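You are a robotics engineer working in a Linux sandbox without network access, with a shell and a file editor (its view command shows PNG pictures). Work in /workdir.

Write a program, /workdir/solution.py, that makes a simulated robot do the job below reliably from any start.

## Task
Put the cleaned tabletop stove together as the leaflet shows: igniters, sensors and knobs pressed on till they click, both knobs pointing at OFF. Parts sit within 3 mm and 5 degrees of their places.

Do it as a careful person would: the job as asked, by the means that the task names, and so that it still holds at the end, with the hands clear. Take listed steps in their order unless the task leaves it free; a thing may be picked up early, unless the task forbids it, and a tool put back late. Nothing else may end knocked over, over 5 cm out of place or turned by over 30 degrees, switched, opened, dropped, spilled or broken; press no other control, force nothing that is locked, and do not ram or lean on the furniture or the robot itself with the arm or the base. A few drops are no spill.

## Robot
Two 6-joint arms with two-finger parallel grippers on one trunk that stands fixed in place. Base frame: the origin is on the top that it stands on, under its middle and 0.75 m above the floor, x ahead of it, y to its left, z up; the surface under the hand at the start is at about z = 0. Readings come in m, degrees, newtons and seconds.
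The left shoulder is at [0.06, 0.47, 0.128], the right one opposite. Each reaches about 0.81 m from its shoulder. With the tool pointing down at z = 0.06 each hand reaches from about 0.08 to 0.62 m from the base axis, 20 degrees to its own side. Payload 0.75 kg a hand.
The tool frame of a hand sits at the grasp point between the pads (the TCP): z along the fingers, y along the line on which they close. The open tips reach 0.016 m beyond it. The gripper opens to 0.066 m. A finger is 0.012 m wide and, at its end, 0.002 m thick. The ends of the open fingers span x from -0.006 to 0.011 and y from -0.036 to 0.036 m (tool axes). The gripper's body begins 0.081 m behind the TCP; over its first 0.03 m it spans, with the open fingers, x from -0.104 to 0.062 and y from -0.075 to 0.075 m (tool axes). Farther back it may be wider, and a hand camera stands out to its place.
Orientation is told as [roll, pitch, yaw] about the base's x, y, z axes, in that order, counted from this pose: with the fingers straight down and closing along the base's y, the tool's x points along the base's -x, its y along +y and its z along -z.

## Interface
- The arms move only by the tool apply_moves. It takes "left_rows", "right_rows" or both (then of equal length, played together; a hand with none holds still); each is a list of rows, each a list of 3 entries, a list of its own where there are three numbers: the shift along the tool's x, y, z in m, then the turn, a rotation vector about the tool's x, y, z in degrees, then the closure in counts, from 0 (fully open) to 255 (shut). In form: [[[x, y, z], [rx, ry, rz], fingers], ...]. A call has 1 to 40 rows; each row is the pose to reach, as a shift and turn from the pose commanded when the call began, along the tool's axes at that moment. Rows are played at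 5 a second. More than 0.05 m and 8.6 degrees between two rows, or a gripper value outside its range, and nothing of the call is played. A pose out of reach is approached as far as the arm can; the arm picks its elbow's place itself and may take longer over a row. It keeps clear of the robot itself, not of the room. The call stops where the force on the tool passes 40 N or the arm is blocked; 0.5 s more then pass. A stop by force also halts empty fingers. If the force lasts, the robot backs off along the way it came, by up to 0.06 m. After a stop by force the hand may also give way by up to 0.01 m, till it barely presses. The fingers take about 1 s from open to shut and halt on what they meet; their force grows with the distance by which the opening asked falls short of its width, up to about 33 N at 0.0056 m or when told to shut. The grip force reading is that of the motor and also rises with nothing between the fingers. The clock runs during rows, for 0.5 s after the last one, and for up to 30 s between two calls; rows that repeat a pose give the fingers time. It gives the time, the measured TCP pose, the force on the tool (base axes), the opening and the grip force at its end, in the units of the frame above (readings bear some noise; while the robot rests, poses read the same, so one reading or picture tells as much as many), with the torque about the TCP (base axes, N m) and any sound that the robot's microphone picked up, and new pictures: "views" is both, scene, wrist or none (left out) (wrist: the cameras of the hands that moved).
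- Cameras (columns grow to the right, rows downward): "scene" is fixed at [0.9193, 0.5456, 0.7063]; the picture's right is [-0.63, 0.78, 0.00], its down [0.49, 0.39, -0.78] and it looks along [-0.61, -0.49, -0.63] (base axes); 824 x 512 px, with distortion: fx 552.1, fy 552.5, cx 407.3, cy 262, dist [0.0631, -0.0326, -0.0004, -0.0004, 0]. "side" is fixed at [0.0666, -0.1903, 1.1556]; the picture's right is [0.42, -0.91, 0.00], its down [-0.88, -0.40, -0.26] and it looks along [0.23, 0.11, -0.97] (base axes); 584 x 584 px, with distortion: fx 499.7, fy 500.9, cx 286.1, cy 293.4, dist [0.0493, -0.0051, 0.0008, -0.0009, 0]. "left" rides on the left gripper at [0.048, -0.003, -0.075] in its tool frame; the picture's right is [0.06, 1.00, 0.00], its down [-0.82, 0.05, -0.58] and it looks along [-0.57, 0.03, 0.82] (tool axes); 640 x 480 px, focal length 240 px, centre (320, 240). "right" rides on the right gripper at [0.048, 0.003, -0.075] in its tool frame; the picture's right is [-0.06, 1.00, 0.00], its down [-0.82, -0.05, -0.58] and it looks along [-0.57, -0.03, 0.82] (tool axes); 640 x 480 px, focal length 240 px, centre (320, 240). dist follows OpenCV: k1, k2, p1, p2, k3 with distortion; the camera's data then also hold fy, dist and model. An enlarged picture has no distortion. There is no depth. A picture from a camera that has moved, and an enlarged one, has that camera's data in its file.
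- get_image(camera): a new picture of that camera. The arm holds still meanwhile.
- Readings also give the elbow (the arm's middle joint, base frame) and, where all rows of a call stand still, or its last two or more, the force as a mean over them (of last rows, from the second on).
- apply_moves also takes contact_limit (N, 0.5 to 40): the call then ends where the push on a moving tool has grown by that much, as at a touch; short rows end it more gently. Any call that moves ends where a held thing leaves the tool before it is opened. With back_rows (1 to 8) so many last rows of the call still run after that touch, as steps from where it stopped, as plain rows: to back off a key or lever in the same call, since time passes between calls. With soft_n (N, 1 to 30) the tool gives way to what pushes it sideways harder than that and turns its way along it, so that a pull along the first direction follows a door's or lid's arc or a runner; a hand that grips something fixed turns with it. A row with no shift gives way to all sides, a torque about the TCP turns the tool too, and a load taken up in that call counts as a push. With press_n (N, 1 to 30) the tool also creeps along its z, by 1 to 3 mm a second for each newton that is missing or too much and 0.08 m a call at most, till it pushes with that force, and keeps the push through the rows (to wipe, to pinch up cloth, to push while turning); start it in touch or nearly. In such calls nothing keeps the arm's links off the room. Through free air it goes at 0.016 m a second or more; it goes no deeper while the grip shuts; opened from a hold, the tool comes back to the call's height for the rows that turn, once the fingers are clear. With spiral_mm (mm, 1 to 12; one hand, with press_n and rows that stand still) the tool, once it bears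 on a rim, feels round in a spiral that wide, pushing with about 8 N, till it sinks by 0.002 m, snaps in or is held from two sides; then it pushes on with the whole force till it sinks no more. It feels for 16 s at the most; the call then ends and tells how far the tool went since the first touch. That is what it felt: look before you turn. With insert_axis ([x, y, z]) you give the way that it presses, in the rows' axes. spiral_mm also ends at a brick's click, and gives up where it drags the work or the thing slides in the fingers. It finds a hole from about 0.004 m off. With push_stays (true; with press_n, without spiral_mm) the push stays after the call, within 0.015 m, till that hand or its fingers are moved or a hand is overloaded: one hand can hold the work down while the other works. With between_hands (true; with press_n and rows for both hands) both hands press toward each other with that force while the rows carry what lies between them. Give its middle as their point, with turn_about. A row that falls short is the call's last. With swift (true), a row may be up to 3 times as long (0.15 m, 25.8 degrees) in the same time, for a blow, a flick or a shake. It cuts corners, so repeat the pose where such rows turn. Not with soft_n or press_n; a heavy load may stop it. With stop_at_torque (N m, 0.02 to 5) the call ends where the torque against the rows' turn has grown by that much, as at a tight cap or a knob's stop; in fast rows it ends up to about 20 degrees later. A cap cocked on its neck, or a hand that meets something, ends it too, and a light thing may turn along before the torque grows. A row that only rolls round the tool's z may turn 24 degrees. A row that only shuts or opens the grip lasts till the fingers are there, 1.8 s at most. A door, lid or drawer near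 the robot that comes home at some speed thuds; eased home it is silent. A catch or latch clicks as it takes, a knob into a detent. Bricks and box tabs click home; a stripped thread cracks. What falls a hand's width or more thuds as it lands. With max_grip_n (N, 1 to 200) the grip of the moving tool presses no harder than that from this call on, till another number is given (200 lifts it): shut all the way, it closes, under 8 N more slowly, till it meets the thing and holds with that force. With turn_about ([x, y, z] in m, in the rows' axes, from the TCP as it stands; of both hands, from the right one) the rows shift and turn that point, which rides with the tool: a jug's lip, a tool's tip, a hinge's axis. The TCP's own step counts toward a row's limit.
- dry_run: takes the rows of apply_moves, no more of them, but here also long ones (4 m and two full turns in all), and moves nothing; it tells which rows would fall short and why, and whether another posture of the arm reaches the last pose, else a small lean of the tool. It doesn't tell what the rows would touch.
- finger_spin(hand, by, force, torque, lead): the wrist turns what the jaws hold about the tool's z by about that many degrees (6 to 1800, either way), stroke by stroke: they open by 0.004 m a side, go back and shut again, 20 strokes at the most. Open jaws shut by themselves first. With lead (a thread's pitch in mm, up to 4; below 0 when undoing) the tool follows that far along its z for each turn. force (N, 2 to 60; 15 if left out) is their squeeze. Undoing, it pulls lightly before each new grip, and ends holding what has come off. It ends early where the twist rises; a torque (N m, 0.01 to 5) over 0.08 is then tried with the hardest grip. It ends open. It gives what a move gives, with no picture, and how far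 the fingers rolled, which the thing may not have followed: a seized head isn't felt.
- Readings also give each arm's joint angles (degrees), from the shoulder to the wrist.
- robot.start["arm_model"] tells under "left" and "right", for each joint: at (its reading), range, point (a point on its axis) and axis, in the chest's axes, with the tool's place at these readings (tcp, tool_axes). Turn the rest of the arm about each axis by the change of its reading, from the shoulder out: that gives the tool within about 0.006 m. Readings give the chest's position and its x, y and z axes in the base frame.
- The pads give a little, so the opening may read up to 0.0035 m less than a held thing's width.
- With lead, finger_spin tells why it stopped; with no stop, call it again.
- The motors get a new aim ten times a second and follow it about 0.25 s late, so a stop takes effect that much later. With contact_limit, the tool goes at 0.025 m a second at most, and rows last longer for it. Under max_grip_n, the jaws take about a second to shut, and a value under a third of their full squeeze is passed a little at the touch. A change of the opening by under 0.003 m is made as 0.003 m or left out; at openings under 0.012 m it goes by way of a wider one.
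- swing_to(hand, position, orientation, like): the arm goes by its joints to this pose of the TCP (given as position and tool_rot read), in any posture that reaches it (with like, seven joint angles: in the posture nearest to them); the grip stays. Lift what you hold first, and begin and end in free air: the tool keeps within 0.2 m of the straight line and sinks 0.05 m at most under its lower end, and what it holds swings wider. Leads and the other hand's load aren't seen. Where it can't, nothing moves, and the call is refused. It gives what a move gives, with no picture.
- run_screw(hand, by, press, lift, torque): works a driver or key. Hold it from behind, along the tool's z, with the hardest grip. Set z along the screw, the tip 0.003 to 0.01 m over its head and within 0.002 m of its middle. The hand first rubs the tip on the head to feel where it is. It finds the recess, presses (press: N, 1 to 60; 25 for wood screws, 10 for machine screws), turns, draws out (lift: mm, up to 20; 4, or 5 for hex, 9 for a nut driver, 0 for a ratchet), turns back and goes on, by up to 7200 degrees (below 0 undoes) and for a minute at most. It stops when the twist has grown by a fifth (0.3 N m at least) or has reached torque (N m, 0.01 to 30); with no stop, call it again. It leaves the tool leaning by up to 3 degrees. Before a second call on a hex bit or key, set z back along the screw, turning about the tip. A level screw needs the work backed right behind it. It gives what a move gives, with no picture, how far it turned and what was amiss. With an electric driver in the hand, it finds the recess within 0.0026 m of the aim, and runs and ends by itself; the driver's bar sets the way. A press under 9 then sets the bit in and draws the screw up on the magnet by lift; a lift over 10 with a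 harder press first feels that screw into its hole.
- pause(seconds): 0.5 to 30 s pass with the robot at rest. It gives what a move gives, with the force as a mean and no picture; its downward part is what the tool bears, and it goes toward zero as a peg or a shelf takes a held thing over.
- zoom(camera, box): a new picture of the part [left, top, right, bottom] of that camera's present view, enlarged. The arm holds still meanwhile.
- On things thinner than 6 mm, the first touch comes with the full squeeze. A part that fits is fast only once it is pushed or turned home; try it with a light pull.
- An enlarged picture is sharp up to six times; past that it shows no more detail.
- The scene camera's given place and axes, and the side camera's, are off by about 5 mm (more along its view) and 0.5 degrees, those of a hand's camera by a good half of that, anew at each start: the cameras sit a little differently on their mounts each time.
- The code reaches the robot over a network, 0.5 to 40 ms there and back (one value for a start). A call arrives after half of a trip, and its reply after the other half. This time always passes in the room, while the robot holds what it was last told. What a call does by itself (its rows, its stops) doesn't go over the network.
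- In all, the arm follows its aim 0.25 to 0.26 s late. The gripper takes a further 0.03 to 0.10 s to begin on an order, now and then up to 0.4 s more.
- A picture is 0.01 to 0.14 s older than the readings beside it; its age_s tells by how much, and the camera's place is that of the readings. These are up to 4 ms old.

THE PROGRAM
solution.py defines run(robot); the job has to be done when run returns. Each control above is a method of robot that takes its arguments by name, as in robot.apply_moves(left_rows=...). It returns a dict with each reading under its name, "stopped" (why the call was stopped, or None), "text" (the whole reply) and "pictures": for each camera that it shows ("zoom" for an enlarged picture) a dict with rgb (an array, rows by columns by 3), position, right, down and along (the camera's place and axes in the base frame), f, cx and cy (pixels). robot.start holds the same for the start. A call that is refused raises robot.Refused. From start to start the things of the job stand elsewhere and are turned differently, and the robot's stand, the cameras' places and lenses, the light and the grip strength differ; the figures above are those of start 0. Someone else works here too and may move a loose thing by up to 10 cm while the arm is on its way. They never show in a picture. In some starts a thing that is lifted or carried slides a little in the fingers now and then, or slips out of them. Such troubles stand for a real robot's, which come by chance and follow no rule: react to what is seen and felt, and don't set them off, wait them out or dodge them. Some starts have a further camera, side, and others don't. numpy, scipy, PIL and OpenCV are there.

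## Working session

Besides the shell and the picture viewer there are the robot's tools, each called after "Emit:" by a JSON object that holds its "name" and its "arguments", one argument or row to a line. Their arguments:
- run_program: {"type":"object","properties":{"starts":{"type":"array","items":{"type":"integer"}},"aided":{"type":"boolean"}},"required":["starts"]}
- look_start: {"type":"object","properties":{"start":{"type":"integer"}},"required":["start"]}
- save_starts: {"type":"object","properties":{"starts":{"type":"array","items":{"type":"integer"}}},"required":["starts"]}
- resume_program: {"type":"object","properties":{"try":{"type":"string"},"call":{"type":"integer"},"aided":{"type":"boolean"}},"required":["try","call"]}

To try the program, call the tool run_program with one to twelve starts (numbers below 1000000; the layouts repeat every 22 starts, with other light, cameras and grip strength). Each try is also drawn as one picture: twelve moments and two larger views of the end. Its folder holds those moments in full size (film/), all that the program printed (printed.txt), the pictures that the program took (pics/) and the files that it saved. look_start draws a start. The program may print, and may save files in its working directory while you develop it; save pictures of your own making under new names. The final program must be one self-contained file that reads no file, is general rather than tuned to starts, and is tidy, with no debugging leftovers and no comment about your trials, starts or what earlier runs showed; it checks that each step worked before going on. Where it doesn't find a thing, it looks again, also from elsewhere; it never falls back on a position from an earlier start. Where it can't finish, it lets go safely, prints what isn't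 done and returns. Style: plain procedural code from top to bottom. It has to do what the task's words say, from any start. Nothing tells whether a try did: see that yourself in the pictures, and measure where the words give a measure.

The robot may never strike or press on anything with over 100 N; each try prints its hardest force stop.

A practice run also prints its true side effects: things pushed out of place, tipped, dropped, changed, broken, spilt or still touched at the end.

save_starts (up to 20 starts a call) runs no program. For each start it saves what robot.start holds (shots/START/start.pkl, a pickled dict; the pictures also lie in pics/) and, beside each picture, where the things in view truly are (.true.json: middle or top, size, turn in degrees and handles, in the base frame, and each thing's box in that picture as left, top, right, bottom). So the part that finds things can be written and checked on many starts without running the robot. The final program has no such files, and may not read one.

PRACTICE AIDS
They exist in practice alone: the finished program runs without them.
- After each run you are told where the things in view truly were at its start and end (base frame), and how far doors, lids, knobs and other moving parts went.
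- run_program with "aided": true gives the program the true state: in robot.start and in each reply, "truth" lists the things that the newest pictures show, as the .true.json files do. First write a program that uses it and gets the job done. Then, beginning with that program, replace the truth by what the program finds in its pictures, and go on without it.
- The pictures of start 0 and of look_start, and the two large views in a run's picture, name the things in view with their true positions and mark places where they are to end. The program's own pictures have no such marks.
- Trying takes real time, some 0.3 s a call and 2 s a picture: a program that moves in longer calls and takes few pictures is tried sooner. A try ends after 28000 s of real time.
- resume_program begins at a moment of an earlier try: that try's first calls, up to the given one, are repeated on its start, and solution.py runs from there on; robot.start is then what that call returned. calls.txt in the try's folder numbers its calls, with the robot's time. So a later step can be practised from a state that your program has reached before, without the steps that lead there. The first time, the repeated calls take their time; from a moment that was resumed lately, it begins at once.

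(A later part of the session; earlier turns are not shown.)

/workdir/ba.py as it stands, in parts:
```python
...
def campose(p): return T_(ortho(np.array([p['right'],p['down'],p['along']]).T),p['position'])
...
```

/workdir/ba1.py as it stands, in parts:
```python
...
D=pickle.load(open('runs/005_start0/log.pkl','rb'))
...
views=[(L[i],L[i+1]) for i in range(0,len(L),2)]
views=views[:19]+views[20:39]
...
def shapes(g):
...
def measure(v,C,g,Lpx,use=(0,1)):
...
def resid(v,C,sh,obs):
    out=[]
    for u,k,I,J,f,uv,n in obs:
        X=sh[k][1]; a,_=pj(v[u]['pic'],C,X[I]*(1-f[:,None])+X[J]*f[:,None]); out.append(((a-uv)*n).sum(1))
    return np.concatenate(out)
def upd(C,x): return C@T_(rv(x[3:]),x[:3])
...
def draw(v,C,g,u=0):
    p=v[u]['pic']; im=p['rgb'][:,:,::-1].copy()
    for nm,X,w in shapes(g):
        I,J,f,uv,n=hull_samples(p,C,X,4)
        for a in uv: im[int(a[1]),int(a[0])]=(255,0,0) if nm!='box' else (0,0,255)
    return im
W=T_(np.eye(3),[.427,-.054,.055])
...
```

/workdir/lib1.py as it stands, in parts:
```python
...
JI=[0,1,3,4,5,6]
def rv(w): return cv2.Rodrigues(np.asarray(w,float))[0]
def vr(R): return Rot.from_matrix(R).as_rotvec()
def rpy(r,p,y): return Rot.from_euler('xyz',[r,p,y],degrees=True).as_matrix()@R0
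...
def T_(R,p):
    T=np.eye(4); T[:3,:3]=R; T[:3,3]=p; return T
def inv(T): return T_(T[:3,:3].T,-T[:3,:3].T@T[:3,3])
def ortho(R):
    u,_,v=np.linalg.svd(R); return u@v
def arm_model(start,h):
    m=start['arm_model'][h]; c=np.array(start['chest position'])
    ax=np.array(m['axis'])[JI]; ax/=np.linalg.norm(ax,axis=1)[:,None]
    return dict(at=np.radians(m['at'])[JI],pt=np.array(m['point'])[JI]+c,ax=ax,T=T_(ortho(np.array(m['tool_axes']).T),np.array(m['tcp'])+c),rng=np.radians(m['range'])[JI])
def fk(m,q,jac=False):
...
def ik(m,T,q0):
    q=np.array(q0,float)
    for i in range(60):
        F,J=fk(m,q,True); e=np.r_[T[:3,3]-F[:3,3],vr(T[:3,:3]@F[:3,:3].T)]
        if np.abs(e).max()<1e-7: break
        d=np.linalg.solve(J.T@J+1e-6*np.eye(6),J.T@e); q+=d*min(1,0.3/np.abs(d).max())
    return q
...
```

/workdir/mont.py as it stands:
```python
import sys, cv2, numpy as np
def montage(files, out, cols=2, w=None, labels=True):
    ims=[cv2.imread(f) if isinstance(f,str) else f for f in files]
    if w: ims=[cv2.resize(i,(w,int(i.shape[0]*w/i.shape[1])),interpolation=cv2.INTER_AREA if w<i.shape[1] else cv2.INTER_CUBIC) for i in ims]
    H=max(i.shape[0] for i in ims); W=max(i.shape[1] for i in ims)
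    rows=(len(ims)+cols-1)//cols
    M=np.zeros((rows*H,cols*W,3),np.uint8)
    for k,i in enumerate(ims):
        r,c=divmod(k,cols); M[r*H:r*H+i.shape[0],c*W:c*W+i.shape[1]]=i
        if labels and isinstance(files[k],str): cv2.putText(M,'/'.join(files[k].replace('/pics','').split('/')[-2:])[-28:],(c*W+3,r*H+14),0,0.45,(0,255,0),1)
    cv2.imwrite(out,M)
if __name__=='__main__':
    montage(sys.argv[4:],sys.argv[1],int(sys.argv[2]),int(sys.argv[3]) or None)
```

View /workdir/tmp/a.png

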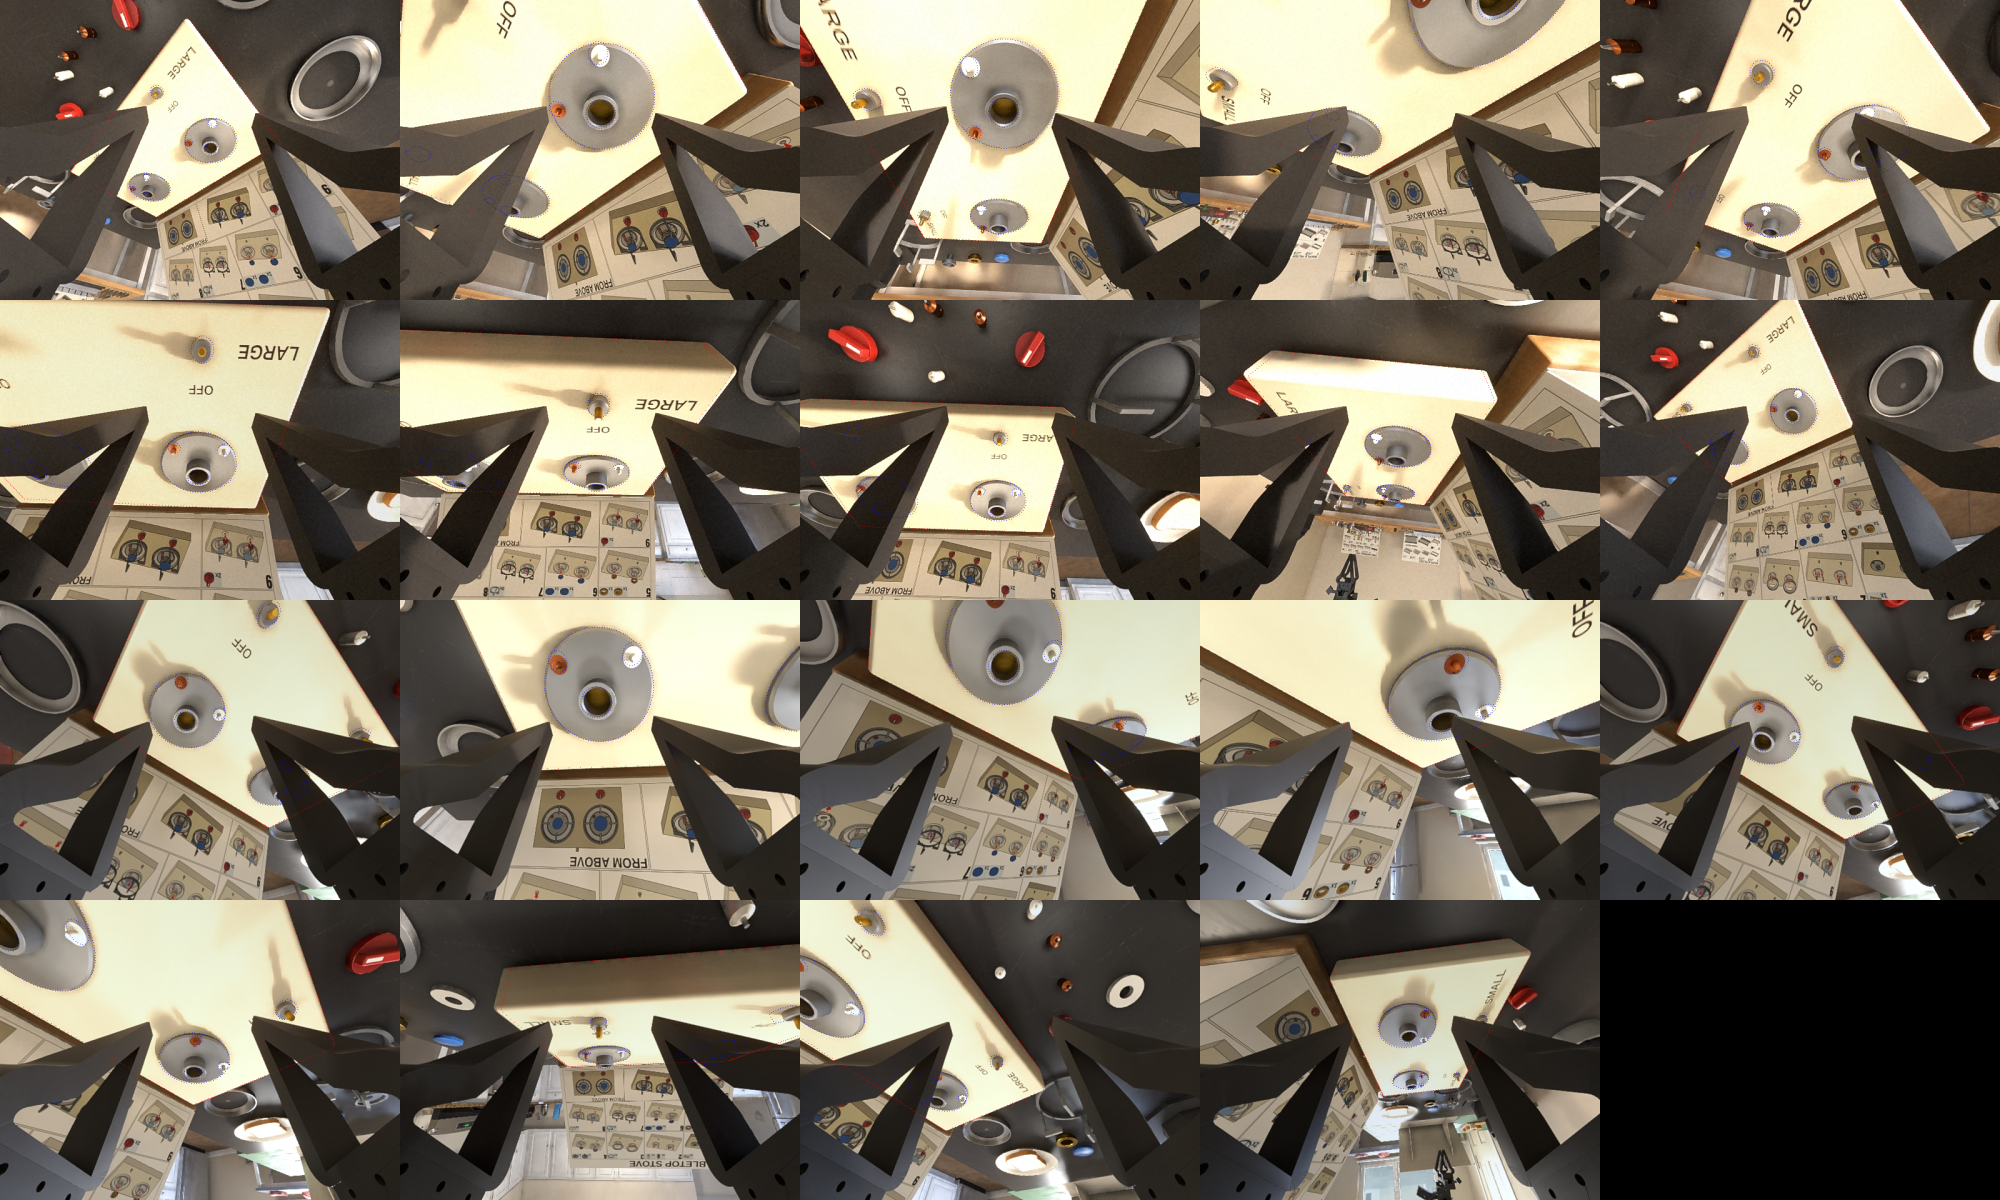

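```bash
cd /workdir; cat > ba2.py <<'E'
from ba1 import *
from scipy.sparse import lil_matrix
Cs,G=pickle.load(open('tmp/Cs.pkl','rb'))
keys=[k for k in G if k not in('half','ch','fil','px2')]
for it,l in enumerate((4,3,2,2,1.5)):
    obs=[measure(v,C,G,l) for v,C in zip(views,Cs)]
    def f(x):
        g=dict(G); g.update({k:G[k]+x[i] for i,k in enumerate(keys)}); sh=shapes(g)
        return np.concatenate([resid(v,upd(C,x[len(keys)+6*i:len(keys)+6*i+6]),sh,o) for i,(v,C,o) in enumerate(zip(views,Cs,obs))])
    ns=[sum(len(o[2]) for o in ob) for ob in obs]
    sp=lil_matrix((sum(ns),len(keys)+6*len(views)),dtype=int); sp[:,:len(keys)]=1; a=0
    for i,n in enumerate(ns): sp[a:a+n,len(keys)+6*i:len(keys)+6*i+6]=1; a+=n
    from scipy.optimize._numdiff import approx_derivative, group_columns
    x=np.zeros(sp.shape[1]); sp=sp.tocsr(); gr=group_columns(sp)
    for k in range(4):
        e=f(x); J=approx_derivative(f,x,'2-point',abs_step=1e-6,sparsity=(sp,gr)).toarray(); w=1/(1+(e/(l/4))**2)
        x-=np.linalg.solve(J.T@(J*w[:,None])+1e-3*np.eye(len(x)),J.T@(w*e))
    G.update({k:G[k]+x[i] for i,k in enumerate(keys)}); Cs=[upd(C,x[len(keys)+6*i:len(keys)+6*i+6]) for i,C in enumerate(Cs)]
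    print(np.median(np.abs(f(x))),{k:round(v*1e3,2) for k,v in G.items()},flush=True)
pickle.dump((Cs,G),open('tmp/Cs2.pkl','wb'))
mont.montage([draw(views[i],Cs[i],G,1) for i in(2,4,10,12,21,23,26,31,16)],'tmp/b.png',3)
E
time python3 ba2.py
```

```text
0.6452905491435895 {'half': 90.0, 'R': np.float64(44.8), 'zp': np.float64(4.74), 'ch': 1.0, 'px': np.float64(-25.24), 'py': np.float64(27.43), 'rd': np.float64(6.41), 'sx': np.float64(-115.2), 'rc': np.float64(7.78), 'zc': np.float64(7.46), 'rt': np.float64(11.32), 'zt': np.float64(21.03), 'x0': np.float64(-143.78), 'x1': np.float64(85.92), 'y1': np.float64(180.76), 'zb': np.float64(-49.41), 'fil': 4.0, 'px2': -27.5}
0.21486408869139725 {'half': 90.0, 'R': np.float64(44.79), 'zp': np.float64(4.83), 'ch': 1.0, 'px': np.float64(-25.23), 'py': np.float64(27.42), 'rd': np.float64(6.63), 'sx': np.float64(-115.24), 'rc': np.float64(7.82), 'zc': np.float64(7.57), 'rt': np.float64(11.34), 'zt': np.float64(21.03), 'x0': np.float64(-143.83), 'x1': np.float64(85.95), 'y1': np.float64(180.8), 'zb': np.float64(-49.01), 'fil': 4.0, 'px2': -27.5}
0.154823757738688 {'half': 90.0, 'R': np.float64(44.8), 'zp': np.float64(4.75), 'ch': 1.0, 'px': np.float64(-25.22), 'py': np.float64(27.43), 'rd': np.float64(6.64), 'sx': np.float64(-115.26), 'rc': np.float64(7.81), 'zc': np.float64(7.58), 'rt': np.float64(11.37), 'zt': np.float64(21.05), 'x0': np.float64(-143.85), 'x1': np.float64(85.91), 'y1': np.float64(180.81), 'zb': np.float64(-49.0), 'fil': 4.0, 'px2': -27.5}
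0.1588600624132955 {'half': 90.0, 'R': np.float64(44.8), 'zp': np.float64(4.73), 'ch': 1.0, 'px': np.float64(-25.21), 'py': np.float64(27.43), 'rd': np.float64(6.64), 'sx': np.float64(-115.26), 'rc': np.float64(7.81), 'zc': np.float64(7.58), 'rt': np.float64(11.37), 'zt': np.float64(21.05), 'x0': np.float64(-143.86), 'x1': np.float64(85.89), 'y1': np.float64(180.81), 'zb': np.float64(-49.0), 'fil': 4.0, 'px2': -27.5}
0.14281891120796397 {'half': 90.0, 'R': np.float64(44.81), 'zp': np.float64(4.65), 'ch': 1.0, 'px': np.float64(-25.21), 'py': np.float64(27.44), 'rd': np.float64(6.64), 'sx': np.float64(-115.27), 'rc': np.float64(7.81), 'zc': np.float64(7.6), 'rt': np.float64(11.37), 'zt': np.float64(21.04), 'x0': np.float64(-143.87), 'x1': np.float64(85.84), 'y1': np.float64(180.8), 'zb': np.float64(-48.99), 'fil': 4.0, 'px2': -27.5}
real	0m7.274s
user	0m9.336s
sys	0m0.504s
```

View /workdir/tmp/b.png

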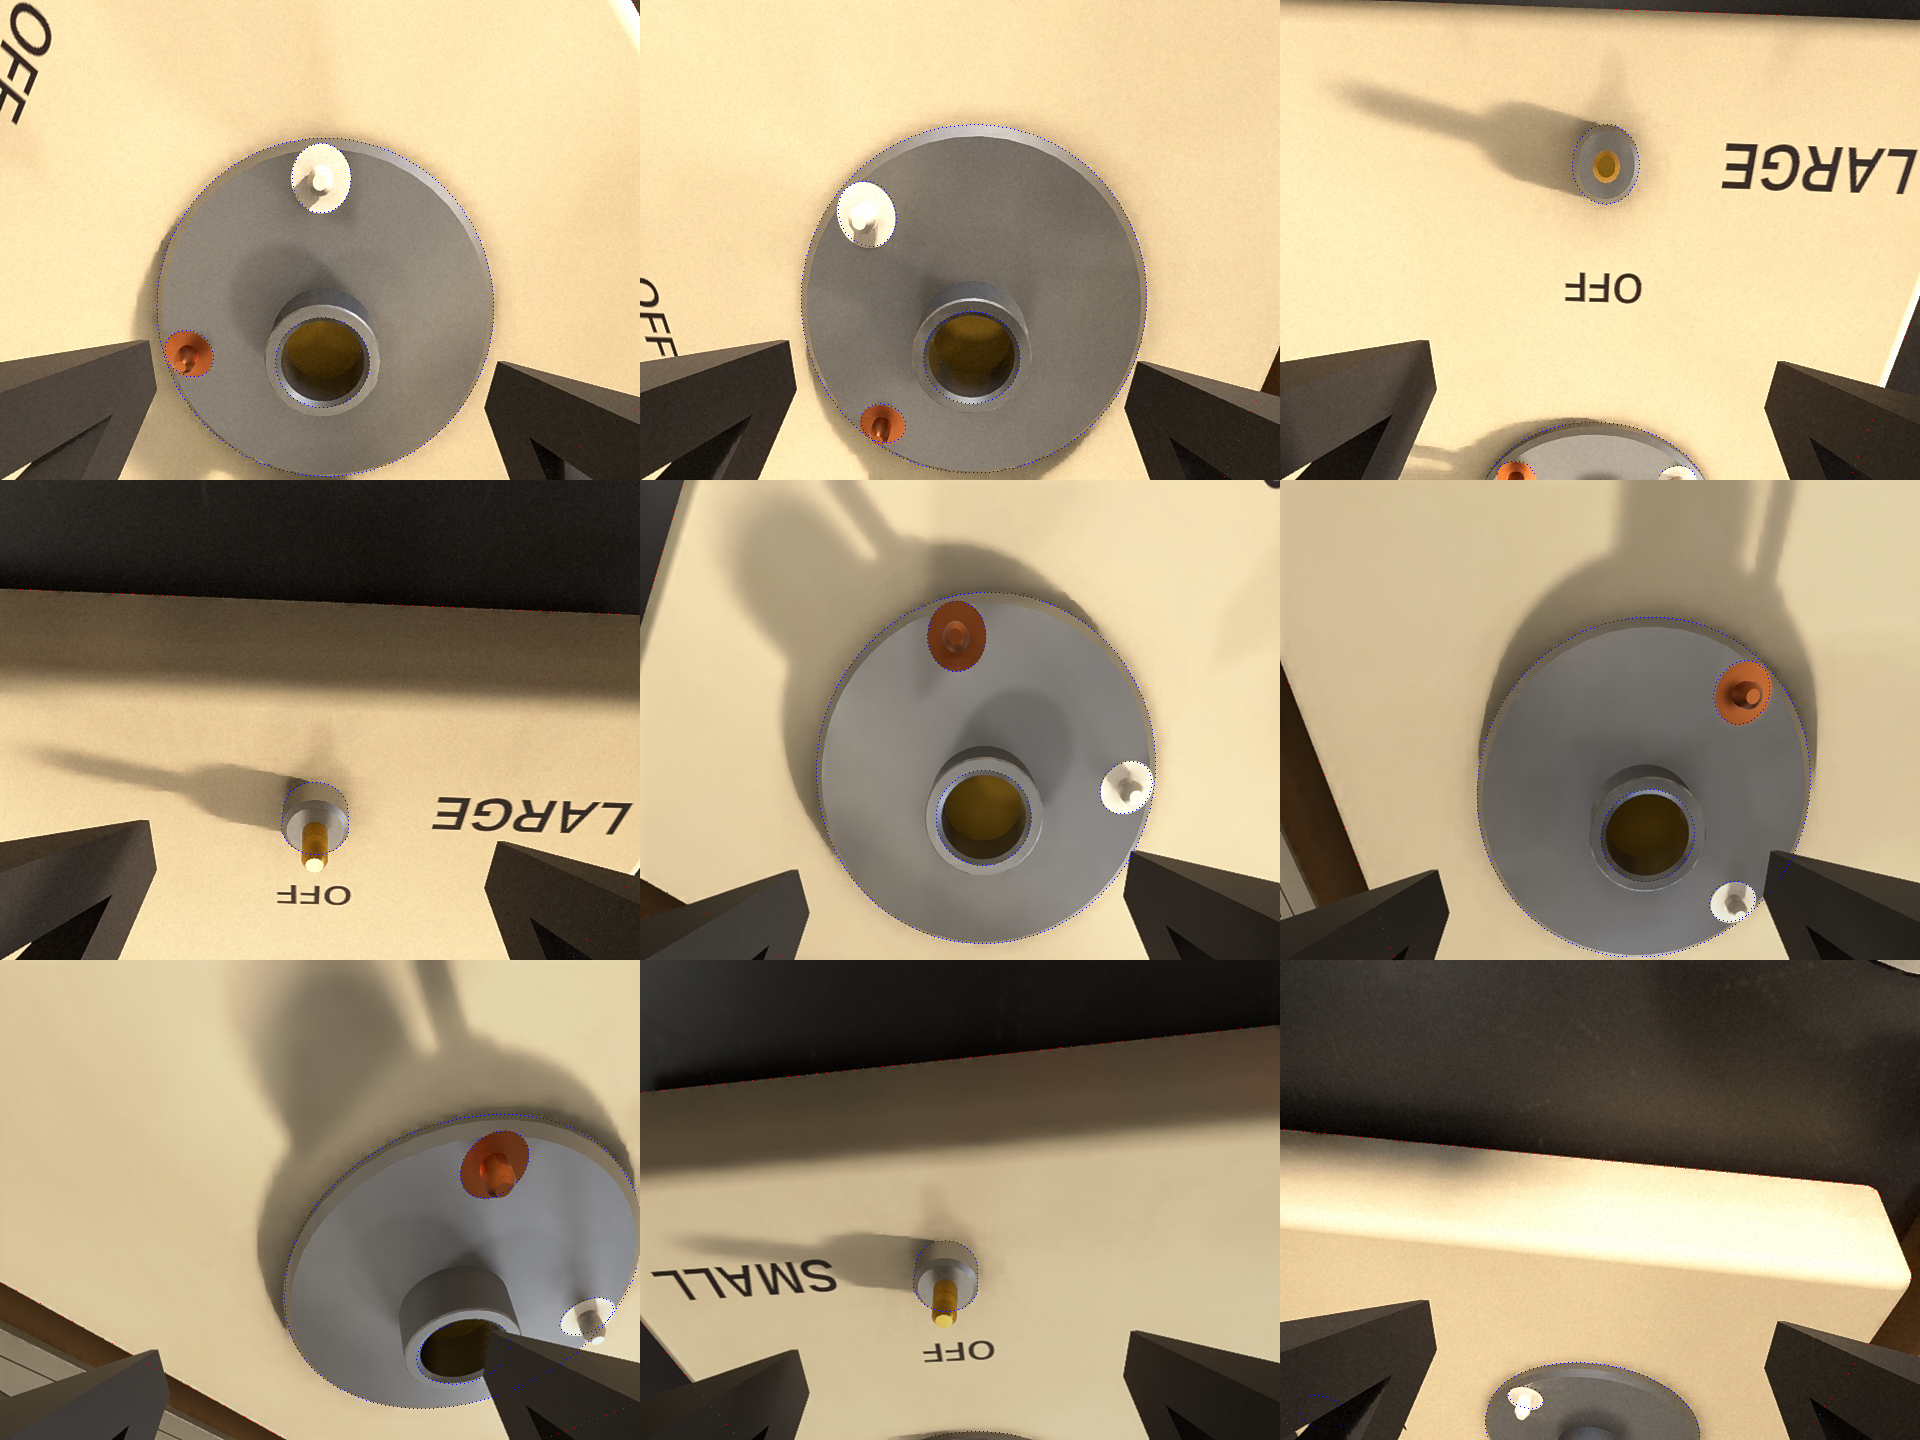

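```bash
cd /workdir; cat > cal.py <<'E'
from ba1 import *
Cs,G=pickle.load(open('tmp/Cs2.pkl','rb'))
M={h:arm_model(D['start'],h) for h in('left','right')}
data=[]
for h in M:
    X=np.array([inv(T_(rpy(*v[0]['r'][h+'_tool_rot']),v[0]['r'][h+'_position']))@campose(v[0]['pic']) for v in views if v[0]['cam']==h])
    Xm=X.mean(0); Xm[:3,:3]=ortho(Xm[:3,:3]); print(h,Xm,X.std(0)[:3,3]); M[h]['X']=Xm
for v,C in zip(views,Cs):
    h=v[0]['cam']; Tr=campose(v[0]['pic'])@inv(M[h]['X']); qr=np.radians(v[0]['r'][h+'_joint angles'])[JI]
    q=ik(M[h],Tr,qr); mv=D['moves'][v[0]['nmove']-1]
    data.append((h,q,Tr,C,mv['q']-mv['qc']))
    if __name__=='__main__': print(h,np.round(np.degrees(q),1),np.round(np.degrees(q-qr),2))
def grav(m,q):
    # crude gravity torques per joint
    T,J=fk(m,q,True); Tt=np.eye(4); A=[];Pp=[]
    for j in range(6):
        A.append(Tt[:3,:3]@m['ax'][j]); Pp.append(Tt[:3,:3]@m['pt'][j]+Tt[:3,3])
        R=rv(m['ax'][j]*(q[j]-m['at'][j])); Tt=Tt@T_(R,m['pt'][j]-R@m['pt'][j])
    ms=[(1,.8,(Pp[1]*.3+Pp[2]*.7)),(2,.32,(Pp[2]+Pp[3])/2),(3,.41,(Pp[3]*.4+.6*Pp[4])),(4,.12,(Pp[4]*.5+Pp[5]*.5)),(5,.6,T[:3,:3]@np.array([-.01,0,-.1])+T[:3,3])]
    return np.array([sum(A[j]@np.cross(c-Pp[j],[0,0,-9.81*mm]) for k,mm,c in ms if k>=j) for j in range(6)])
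GT=[grav(M[d[0]],d[1]) for d in data]
def model(x,i,use):
    h,q,Tr,C,e=data[i]; p=x[4:].reshape(2,-1)[int(h=='right')]
    dq=p[:6]+use[0]*p[12:18]*GT[i]+use[1]*p[18:24]*np.tanh(GT[i]/.05)+use[2]*p[24:30]*e
    return fk(M[h],q+dq)@M[h]['X']@T_(rv(p[9:12]),p[6:9])
def res(x,use):
    Ws=T_(rv([0,0,x[3]]),W[:3,3]+x[:3]); out=[]
    for i in range(len(data)):
        A=model(x,i,use)@inv(M[data[i][0]]['X']); B=Ws@data[i][3]@inv(M[data[i][0]]['X'])
        out.append(np.r_[(B[:3,3]-A[:3,3])*1e3,np.degrees(vr(B[:3,:3]@A[:3,:3].T))*3])
    return np.array(out)
if __name__=='__main__':
  for use in((0,0,0),(1,0,0),(1,1,0),(1,1,1)):
    pri=np.r_[[.02]*3,.05,np.tile(np.r_[[.05]*6,[.003]*3,[.006]*3,[.02]*6,[.02]*6,[.3]*6],2)]
    r=least_squares(lambda x:np.r_[res(x,use).ravel()/.3,x/pri],np.zeros(64),x_scale=pri,loss='soft_l1'); e=res(r.x,use)
    print(use,'rms mm',np.sqrt((e[:,:3]**2).mean(0)),'deg',np.sqrt((e[:,3:]**2).mean(0))/3,'stove',W[:3,3]+r.x[:3],np.degrees(r.x[3]))
    for p in r.x[4:].reshape(2,-1): print(' off',np.round(np.degrees(p[:6]),2),'cam',np.round(p[6:9]*1e3,1),np.round(np.degrees(p[9:12]),2),'comp',np.round(np.degrees(p[12:18]),2),'lash',np.round(np.degrees(p[18:24]),2),np.round(p[24:],2))
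    if use==(1,0,0) or use==(1,1,1):
        for i in range(len(data)): print(data[i][0],np.round(e[i,:3],1),np.round(e[i,3:]/3,2),np.round(GT[i],2))
E
time python3 cal.py
```

```text
left [[ 0.0608 -0.8166 -0.574   0.0479]
 [ 0.9982  0.049   0.0359 -0.0031]
 [-0.0012 -0.5751  0.8181 -0.0749]
 [ 0.      0.      0.      1.    ]] [0.0002 0.0002 0.0002]
right [[-0.0587 -0.8163 -0.5747  0.0467]
 [ 0.9983 -0.048  -0.0336  0.0024]
 [-0.0001 -0.5757  0.8177 -0.0744]
 [ 0.      0.      0.      1.    ]] [0.0003 0.0005 0.0002]
left [52.1 23.1 60.3 -0.  97.7  7.1] [-0.01 -0.03  0.02 -0.01  0.02  0.04]
left [ 51.9  46.8  29.1  -0.  105.2   6.7] [ 0.07 -0.08  0.14 -0.02 -0.11  0.05]
left [ 49.3  52.8  25.9  -0.  102.7  -0.6] [-0.02 -0.06  0.12 -0.03 -0.01  0.02]
left [ 49.3  53.6  24.1  -0.  103.4  49.3] [-0.05 -0.52  1.11 -0.03 -0.59 -0.01]
left [ 49.3  53.9  24.2  -0.1 103.5 -40.5] [0.02 0.04 0.01 0.03 0.06 0.03]
left [49.  31.5 63.   0.6 68.  -1.3] [ 0.04 -0.09  0.11  0.02 -0.03  0.05]
left [54.  45.2 40.7 -1.1 75.3  3.8] [ 0.03 -0.21  0.29  0.03 -0.2  -0.05]
left [55.1 42.3 51.2 -1.5 59.5  3.7] [ 0.09 -0.11  0.14 -0.03 -0.1   0.05]
left [55.8 35.9 57.  -0.  88.9  0.9] [ 0.07 -0.03  0.11 -0.01 -0.08  0.1 ]
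left [55.8 36.1 47.8  0.  97.6  0.9] [-0.01 -0.04  0.08  0.03 -0.07 -0.01]
left [55.9 35.7 55.8 -0.  90.  55.8] [-0.06 -0.19  0.34 -0.   -0.18  0.  ]
left [61.1 33.6 62.4 -0.5 71.4  1.4] [ 0.02 -0.01  0.06 -0.01  0.    0.09]
left [ 68.   24.9  81.2 -19.7  69.1  74.1] [ 0.09 -0.04  0.12 -0.09 -0.06  0.09]
left [ 76.8  22.5  89.3 -32.7  66.6  89.3] [ 0.02  0.01  0.08 -0.01  0.03  0.09]
left [63.  25.9 67.3  3.5 89.5 62.8] [ 0.07 -0.14  0.13 -0.04 -0.08  0.07]
left [ 65.7  41.6  40.6   3.7 100.6   6.6] [ 0.04 -0.02  0.01  0.03 -0.04 -0.01]
left [ 33.5  24.1  79.2  19.3  71.5 -60.7] [ 0.05 -0.01  0.13 -0.06 -0.02  0.01]
left [ 33.1  23.6  70.5  18.9  81.3 -58.1] [ 0.07 -0.06  0.16 -0.02 -0.04  0.09]
left [ 47.1  42.2  16.4   3.8 123.6  16.9] [-0.01 -0.83  1.79 -0.03 -0.91 -0.01]
right [43.1  7.  83.5  0.  90.5 -1.6] [-0.    0.04  0.04  0.01 -0.06 -0.05]
right [44.1 23.9 69.1 -0.  88.5 -0.8] [-0.02  0.05 -0.07 -0.    0.02 -0.03]
right [41.1 30.8 65.5  0.  85.1 -0.9] [-0.03  0.05 -0.04  0.    0.   -0.05]
right [41.1 31.4 64.8  0.  84.9 40.9] [-0.    0.13 -0.27  0.05  0.08 -0.03]
right [ 41.   31.3  64.9  -0.2  85.  -48.7] [-0.1  -0.03  0.06 -0.08 -0.07 -0.12]
right [40.8 17.6 84.2  0.6 60.1 -1.6] [ 0.    0.01  0.13  0.01 -0.11  0.03]
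right [47.8 38.7 50.6 -0.  81.9 -0.1] [-0.05 -0.03  0.05 -0.02 -0.08 -0.04]
right [50.9 37.3 58.3  0.4 62.  -1.2] [-0.01 -0.09  0.25  0.01 -0.08 -0.04]
right [48.  20.3 82.  -0.1 79.3 -0.2] [-0.05 -0.05  0.01 -0.02 -0.01 -0.  ]
right [48.1 19.3 76.6 -0.2 86.6 -0.2] [ 0.07 -0.01 -0.05 -0.06  0.02  0.04]
right [48.  19.4 81.5 -0.  80.2 47.5] [ 0.02  0.08 -0.22  0.09  0.1  -0.02]
right [56.2 31.5 63.1 -0.4 76.8  1.3] [-0.03 -0.03 -0.04  0.04  0.02 -0.02]
right [ 62.5   8.1 104.9 -20.   60.6  71.5] [ 0.09  0.12 -0.05  0.06 -0.05  0.06]
right [ 76.6   4.7 116.5 -40.2  58.3  97.9] [ 0.05  0.12 -0.03 -0.08 -0.11  0.13]
right [59.8  5.5 97.3  0.3 78.1 59.4] [ 0.05  0.15 -0.09  0.07  0.02  0.01]
right [66.6 26.9 66.1  0.3 88.1  6.7] [-0.04 -0.04  0.1  -0.03 -0.06 -0.03]
right [ 21.6  12.7  94.3  19.7  68.  -74.7] [-0.13  0.08 -0.09 -0.02  0.03 -0.14]
right [ 21.6  12.2  85.2  18.9  78.4 -71.3] [-0.12  0.07 -0.08 -0.06 -0.01 -0.15]
right [ 41.5  10.8  67.2   0.4 103.   11.2] [ 0.06  0.07 -0.15  0.04  0.02  0.01]
(0, 0, 0) rms mm [1.247  1.5067 0.7624] deg [0.1756 0.1187 0.0683] stove [ 0.426  -0.0595  0.0605] -0.4318920789036095
 off [ 0.02  0.12 -0.54  1.57 -0.68 -2.21] cam [-2.2  3.7  9.1] [-0.47 -0.12 -0.03] comp [ 0. -0.  0.  0.  0.  0.] lash [ 0. -0.  0.  0.  0. -0.] [ 0. -0.  0.  0. -0.  0.]
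 off [ 0.33 -0.1   0.   -1.92  1.3   3.06] cam [ 0.9 -0.5  4.7] [-0.12 -0.08 -0.03] comp [0. 0. 0. 0. 0. 0.] lash [0. 0. 0. 0. 0. 0.] [0. 0. 0. 0. 0. 0.]
(1, 0, 0) rms mm [1.2162 1.263  0.6664] deg [0.1757 0.1296 0.0685] stove [ 0.4264 -0.06    0.0595] -0.45854428974317185
 off [ 0.08  0.63 -1.97  1.6  -0.78 -2.18] cam [-1.7  3.3  9.9] [-0.36 -0.06  0.  ] comp [ 0.   -0.05  0.37 -0.72  0.26  0.04] lash [ 0. -0.  0.  0.  0. -0.] [-0.  0.  0. -0.  0.  0.]
 off [ 0.29  0.21 -1.37 -1.83  1.18  3.03] cam [ 0.4 -0.9  5.2] [-0.16 -0.14 -0.06] comp [ 0.   -0.05  0.43 -0.38  0.62 -0.01] lash [0. 0. 0. 0. 0. 0.] [0. 0. 0. 0. 0. 0.]
left [ 0.2 -1.5 -1.8] [-0.11 -0.05  0.01] [ 0.    6.9   3.5   0.01  0.05 -0.  ]
left [-0.3  0.4 -0.8] [ 0.02  0.19 -0.01] [ 0.    8.54  3.42  0.01  0.05 -0.  ]
left [-1.   0.3 -0.1] [ 0.03  0.05 -0.01] [ 0.    8.88  3.45 -0.    0.04 -0.  ]
left [-2.4 -0.2  0.1] [ 0.07 -0.03 -0.01] [ 0.    8.88  3.42  0.04  0.03 -0.  ]
left [ 0.1 -0.2 -0. ] [0.08 0.17 0.04] [ 0.    8.9   3.43 -0.04  0.03  0.  ]
left [-0.9  0.2  0.4] [-0.1  -0.15 -0.07] [ 0.    7.81  3.72 -0.01  0.25  0.  ]
left [-0.4  1.5 -0. ] [-0.   -0.04  0.01] [0.   8.76 3.73 0.02 0.27 0.  ]
left [-0.1  2.3  0.3] [-0.08 -0.12 -0.02] [0.   8.67 3.82 0.02 0.35 0.  ]
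left [ 1.2 -0.1  0.6] [ 0.01  0.09 -0.02] [ 0.    7.93  3.51  0.    0.04 -0.  ]
left [ 1.2  0.  -0.7] [ 0.01  0.09 -0.03] [0.   7.93 3.5  0.   0.04 0.  ]
left [-0.4 -0.7  0.1] [ 0.07 -0.01  0.01] [ 0.    7.9   3.49  0.05  0.02 -0.  ]
left [2.  1.3 0.1] [-0.02 -0.16 -0.02] [ 0.    7.91  3.66  0.01  0.2  -0.  ]
left [ 0.1 -0.2  0.3] [0.02 0.17 0.04] [ 0.    6.98  3.43  0.25  0.06 -0.  ]
left [ 0.3  0.4 -0. ] [0.1  0.11 0.04] [ 0.    6.65  3.3   0.34 -0.02 -0.  ]
left [ 1.8 -0.4 -0.5] [-0.04 -0.04  0.02] [ 0.    7.11  3.47  0.01 -0.   -0.  ]
left [ 3.7  1.3 -0.9] [-0.04  0.07  0.01] [ 0.    8.28  3.47 -0.04  0.03  0.  ]
left [-0.3 -1.6  0.8] [ 0.1  -0.03  0.02] [ 0.    6.97  3.48 -0.24  0.08  0.01]
left [-0.1 -1.7 -0.2] [ 0.09 -0.05  0.03] [ 0.    7.    3.56 -0.25  0.08  0.01]
left [-0.1 -1.6  0.4] [-0.82 -0.47  0.11] [ 0.    7.84  3.   -0.02  0.03  0.  ]
right [ 0.7  2.  -0.6] [ 0.06 -0.01 -0.03] [ 0.    5.42  3.52 -0.    0.05  0.  ]
right [-0.3  0.1 -0.4] [ 0.05  0.04 -0.  ] [ 0.    6.98  3.52 -0.    0.04  0.  ]
right [-1.2 -0.4  0.4] [ 0.07 -0.05  0.1 ] [ 0.    7.54  3.5  -0.    0.04  0.  ]
right [-2.4 -0.2  0.4] [ 0.08 -0.18 -0.03] [ 0.    7.58  3.49  0.04  0.03 -0.  ]
right [-0.2  0.1  0.2] [-0.23  0.06 -0.04] [ 0.    7.56  3.48 -0.04  0.03  0.  ]
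right [-0.7 -0.1  0.9] [ 0.19 -0.26  0.14] [ 0.    6.57  3.66 -0.01  0.26  0.  ]
right [-1.  -2.  -0.3] [-0.1  0.  -0.1] [ 0.    8.25  3.64 -0.    0.16 -0.  ]
right [-0.3 -3.4 -0. ] [ 0.31 -0.16  0.31] [ 0.    8.28  3.76 -0.01  0.3  -0.  ]
right [ 0.4 -0.1  0.1] [-0.06  0.02  0.02] [ 0.    6.59  3.44  0.    0.04 -0.  ]
right [ 0.7  0.1 -0.1] [ 0.01  0.07 -0.02] [ 0.    6.55  3.49  0.    0.03 -0.  ]
right [-0.5  0.4  0.1] [ 0.04 -0.08 -0.04] [ 0.    6.51  3.44  0.04  0.03 -0.  ]
right [ 0.8 -2.3 -0.5] [-0.04 -0.02 -0.03] [ 0.    7.71  3.62  0.01  0.16 -0.  ]
right [0.1 0.5 0.2] [-0.13 -0.01 -0.01] [ 0.    5.31  3.31  0.22  0.07 -0.  ]
right [ 0.4 -0.6 -0.4] [-0.22  0.14 -0.02] [ 0.    4.72  3.06  0.35 -0.07 -0.  ]
right [1.8 1.  0.3] [ 0.01 -0.07 -0.08] [ 0.    5.14  3.41  0.05  0.02 -0.  ]
right [ 3.1 -1.8 -1.2] [-0.07  0.09 -0.05] [0.   7.24 3.52 0.   0.05 0.  ]
right [0.2 1.4 1. ] [-0.27 -0.04  0.  ] [ 0.    5.86  3.41 -0.24  0.06  0.  ]
right [-0.2  1.7  0.2] [-0.25 -0.2  -0.01] [ 0.    5.92  3.52 -0.26  0.06  0.  ]
right [-0.   2.  -2.2] [ 0.03 -0.    0.01] [0.   5.71 3.45 0.01 0.05 0.  ]
(1, 1, 0) rms mm [1.2131 1.2463 0.6698] deg [0.1763 0.1333 0.0683] stove [ 0.4266 -0.0601  0.0591] -0.4419058732144414
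 off [ 0.07  0.6  -1.77  1.59 -0.77 -2.18] cam [-1.8  3.2 10.2] [-0.37 -0.07  0.  ] comp [ 0.   -0.06  0.38 -0.8   0.36  0.01] lash [ 0.    0.09 -0.25  0.04 -0.03  0.14] [-0.  0. -0.  0. -0.  0.]
 off [ 0.28  0.24 -1.19 -1.87  1.2   3.02] cam [ 0.4 -1.2  5.3] [-0.07 -0.11 -0.04] comp [ 0.   -0.06  0.43 -0.2   1.31 -0.02] lash [ 0.    0.04 -0.18 -0.11 -0.22 -0.37] [0. 0. 0. 0. 0. 0.]
(1, 1, 1) rms mm [1.1532 1.2173 0.6068] deg [0.1476 0.1219 0.0686] stove [ 0.4264 -0.06    0.0599] -0.435916504208903
 off [ 0.13  0.83 -2.15  1.54 -0.52 -2.11] cam [-1.5  3.3 10. ] [-0.41 -0.13 -0.04] comp [ 0.   -0.08  0.45 -1.11  0.28  0.01] lash [-0.    0.13 -0.28  0.08 -0.03  0.27] [-0.   -0.03 -0.03  0.   -0.06 -0.  ]
 off [ 0.32  0.24 -1.71 -1.89  1.2   3.04] cam [ 0.3 -1.   4.9] [-0.08 -0.1  -0.04] comp [ 0.   -0.06  0.6  -0.29  0.87 -0.02] lash [ 0.    0.04 -0.24 -0.11 -0.11 -0.46] [ 0.19 -0.04 -0.04  0.15 -0.16  0.14]
left [ 0.1 -1.3 -1.3] [-0.16 -0.12  0.01] [ 0.    6.9   3.5   0.01  0.05 -0.  ]
left [-0.1  0.3 -0.7] [ 0.    0.15 -0.01] [ 0.    8.54  3.42  0.01  0.05 -0.  ]
left [-0.8  0.2 -0.1] [-0.    0.   -0.01] [ 0.    8.88  3.45 -0.    0.04 -0.  ]
left [-2.1 -0.2  0.1] [ 0.09 -0.01 -0.  ] [ 0.    8.88  3.42  0.04  0.03 -0.  ]
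left [ 0.3 -0.2 -0.1] [0.02 0.12 0.02] [ 0.    8.9   3.43 -0.04  0.03  0.  ]
left [-0.9  0.3  0.4] [-0.1  -0.2  -0.03] [ 0.    7.81  3.72 -0.01  0.25  0.  ]
left [-0.2  1.6  0.2] [-0.04 -0.13  0.03] [0.   8.76 3.73 0.02 0.27 0.  ]
left [0.1 2.6 0. ] [-0.02 -0.16  0.03] [0.   8.67 3.82 0.02 0.35 0.  ]
left [ 1.3 -0.1  0.5] [-0.04  0.03 -0.01] [ 0.    7.93  3.51  0.    0.04 -0.  ]
left [ 1.3 -0.  -0.6] [-0.04  0.04 -0.04] [0.   7.93 3.5  0.   0.04 0.  ]
left [-0.2 -0.7  0.2] [ 0.06 -0.    0.02] [ 0.    7.9   3.49  0.05  0.02 -0.  ]
left [2.1 1.4 0. ] [-0.03 -0.21  0.01] [ 0.    7.91  3.66  0.01  0.2  -0.  ]
left [-0.  -0.2  0.2] [-0.02  0.26  0.02] [ 0.    6.98  3.43  0.25  0.06 -0.  ]
left [0.2 0.1 0.2] [0.03 0.25 0.01] [ 0.    6.65  3.3   0.34 -0.02 -0.  ]
left [ 1.9 -0.2 -0.1] [0.03 0.04 0.02] [ 0.    7.11  3.47  0.01 -0.   -0.  ]
left [ 3.6  1.6 -0.8] [ 0.1   0.15 -0.03] [ 0.    8.28  3.47 -0.04  0.03  0.  ]
left [-0.6 -1.1  0.5] [ 0.19  0.04 -0.  ] [ 0.    6.97  3.48 -0.24  0.08  0.01]
left [-0.3 -1.2 -0.8] [0.2  0.02 0.  ] [ 0.    7.    3.56 -0.25  0.08  0.01]
left [-0.3 -1.1  0.1] [-0.55 -0.25  0.03] [ 0.    7.84  3.   -0.02  0.03  0.  ]
right [ 0.8  1.7 -0.2] [ 0.06 -0.02  0.  ] [ 0.    5.42  3.52 -0.    0.05  0.  ]
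right [-0.4  0.2 -0.2] [0.03 0.07 0.03] [ 0.    6.98  3.52 -0.    0.04  0.  ]
right [-1.  -0.5  0.6] [ 0.08 -0.06  0.09] [ 0.    7.54  3.5  -0.    0.04  0.  ]
right [-2.1 -0.1  0.4] [ 0.12 -0.16 -0.06] [ 0.    7.58  3.49  0.04  0.03 -0.  ]
right [0.  0.1 0.3] [-0.17  0.03 -0.  ] [ 0.    7.56  3.48 -0.04  0.03  0.  ]
right [-0.3  0.1  1. ] [ 0.18 -0.29  0.1 ] [ 0.    6.57  3.66 -0.01  0.26  0.  ]
right [-0.9 -2.  -0.2] [-0.1   0.   -0.09] [ 0.    8.25  3.64 -0.    0.16 -0.  ]
right [-0.1 -3.3 -0.3] [ 0.28 -0.12  0.3 ] [ 0.    8.28  3.76 -0.01  0.3  -0.  ]
right [ 1.1 -0.1 -0.1] [-0.02  0.01 -0.04] [ 0.    6.59  3.44  0.    0.04 -0.  ]
right [ 1.2  0.  -0.4] [ 0.04  0.08 -0.07] [ 0.    6.55  3.49  0.    0.03 -0.  ]
right [-0.2  0.1  0.3] [ 0.01  0.   -0.14] [ 0.    6.51  3.44  0.04  0.03 -0.  ]
right [ 0.6 -1.9 -0.3] [ 0.01 -0.03 -0.01] [ 0.    7.71  3.62  0.01  0.16 -0.  ]
right [0.2 0.2 0.2] [-0.27  0.04 -0.09] [ 0.    5.31  3.31  0.22  0.07 -0.  ]
right [ 0.1 -0.1 -0.4] [-0.14  0.12  0.05] [ 0.    4.72  3.06  0.35 -0.07 -0.  ]
right [1.7 1.1 0.7] [ 0.   -0.06 -0.13] [ 0.    5.14  3.41  0.05  0.02 -0.  ]
right [ 2.6 -1.5 -1. ] [-0.05  0.03  0.01] [0.   7.24 3.52 0.   0.05 0.  ]
right [-0.   1.6  1.3] [-0.2  -0.    0.04] [ 0.    5.86  3.41 -0.24  0.06  0.  ]
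right [-0.2  1.7  0.1] [-0.26 -0.11 -0.02] [ 0.    5.92  3.52 -0.26  0.06  0.  ]
right [-0.2  2.4 -1.9] [-0.02 -0.05  0.01] [0.   5.71 3.45 0.01 0.05 0.  ]
real	0m36.089s
user	0m43.551s
sys	0m0.232s
```

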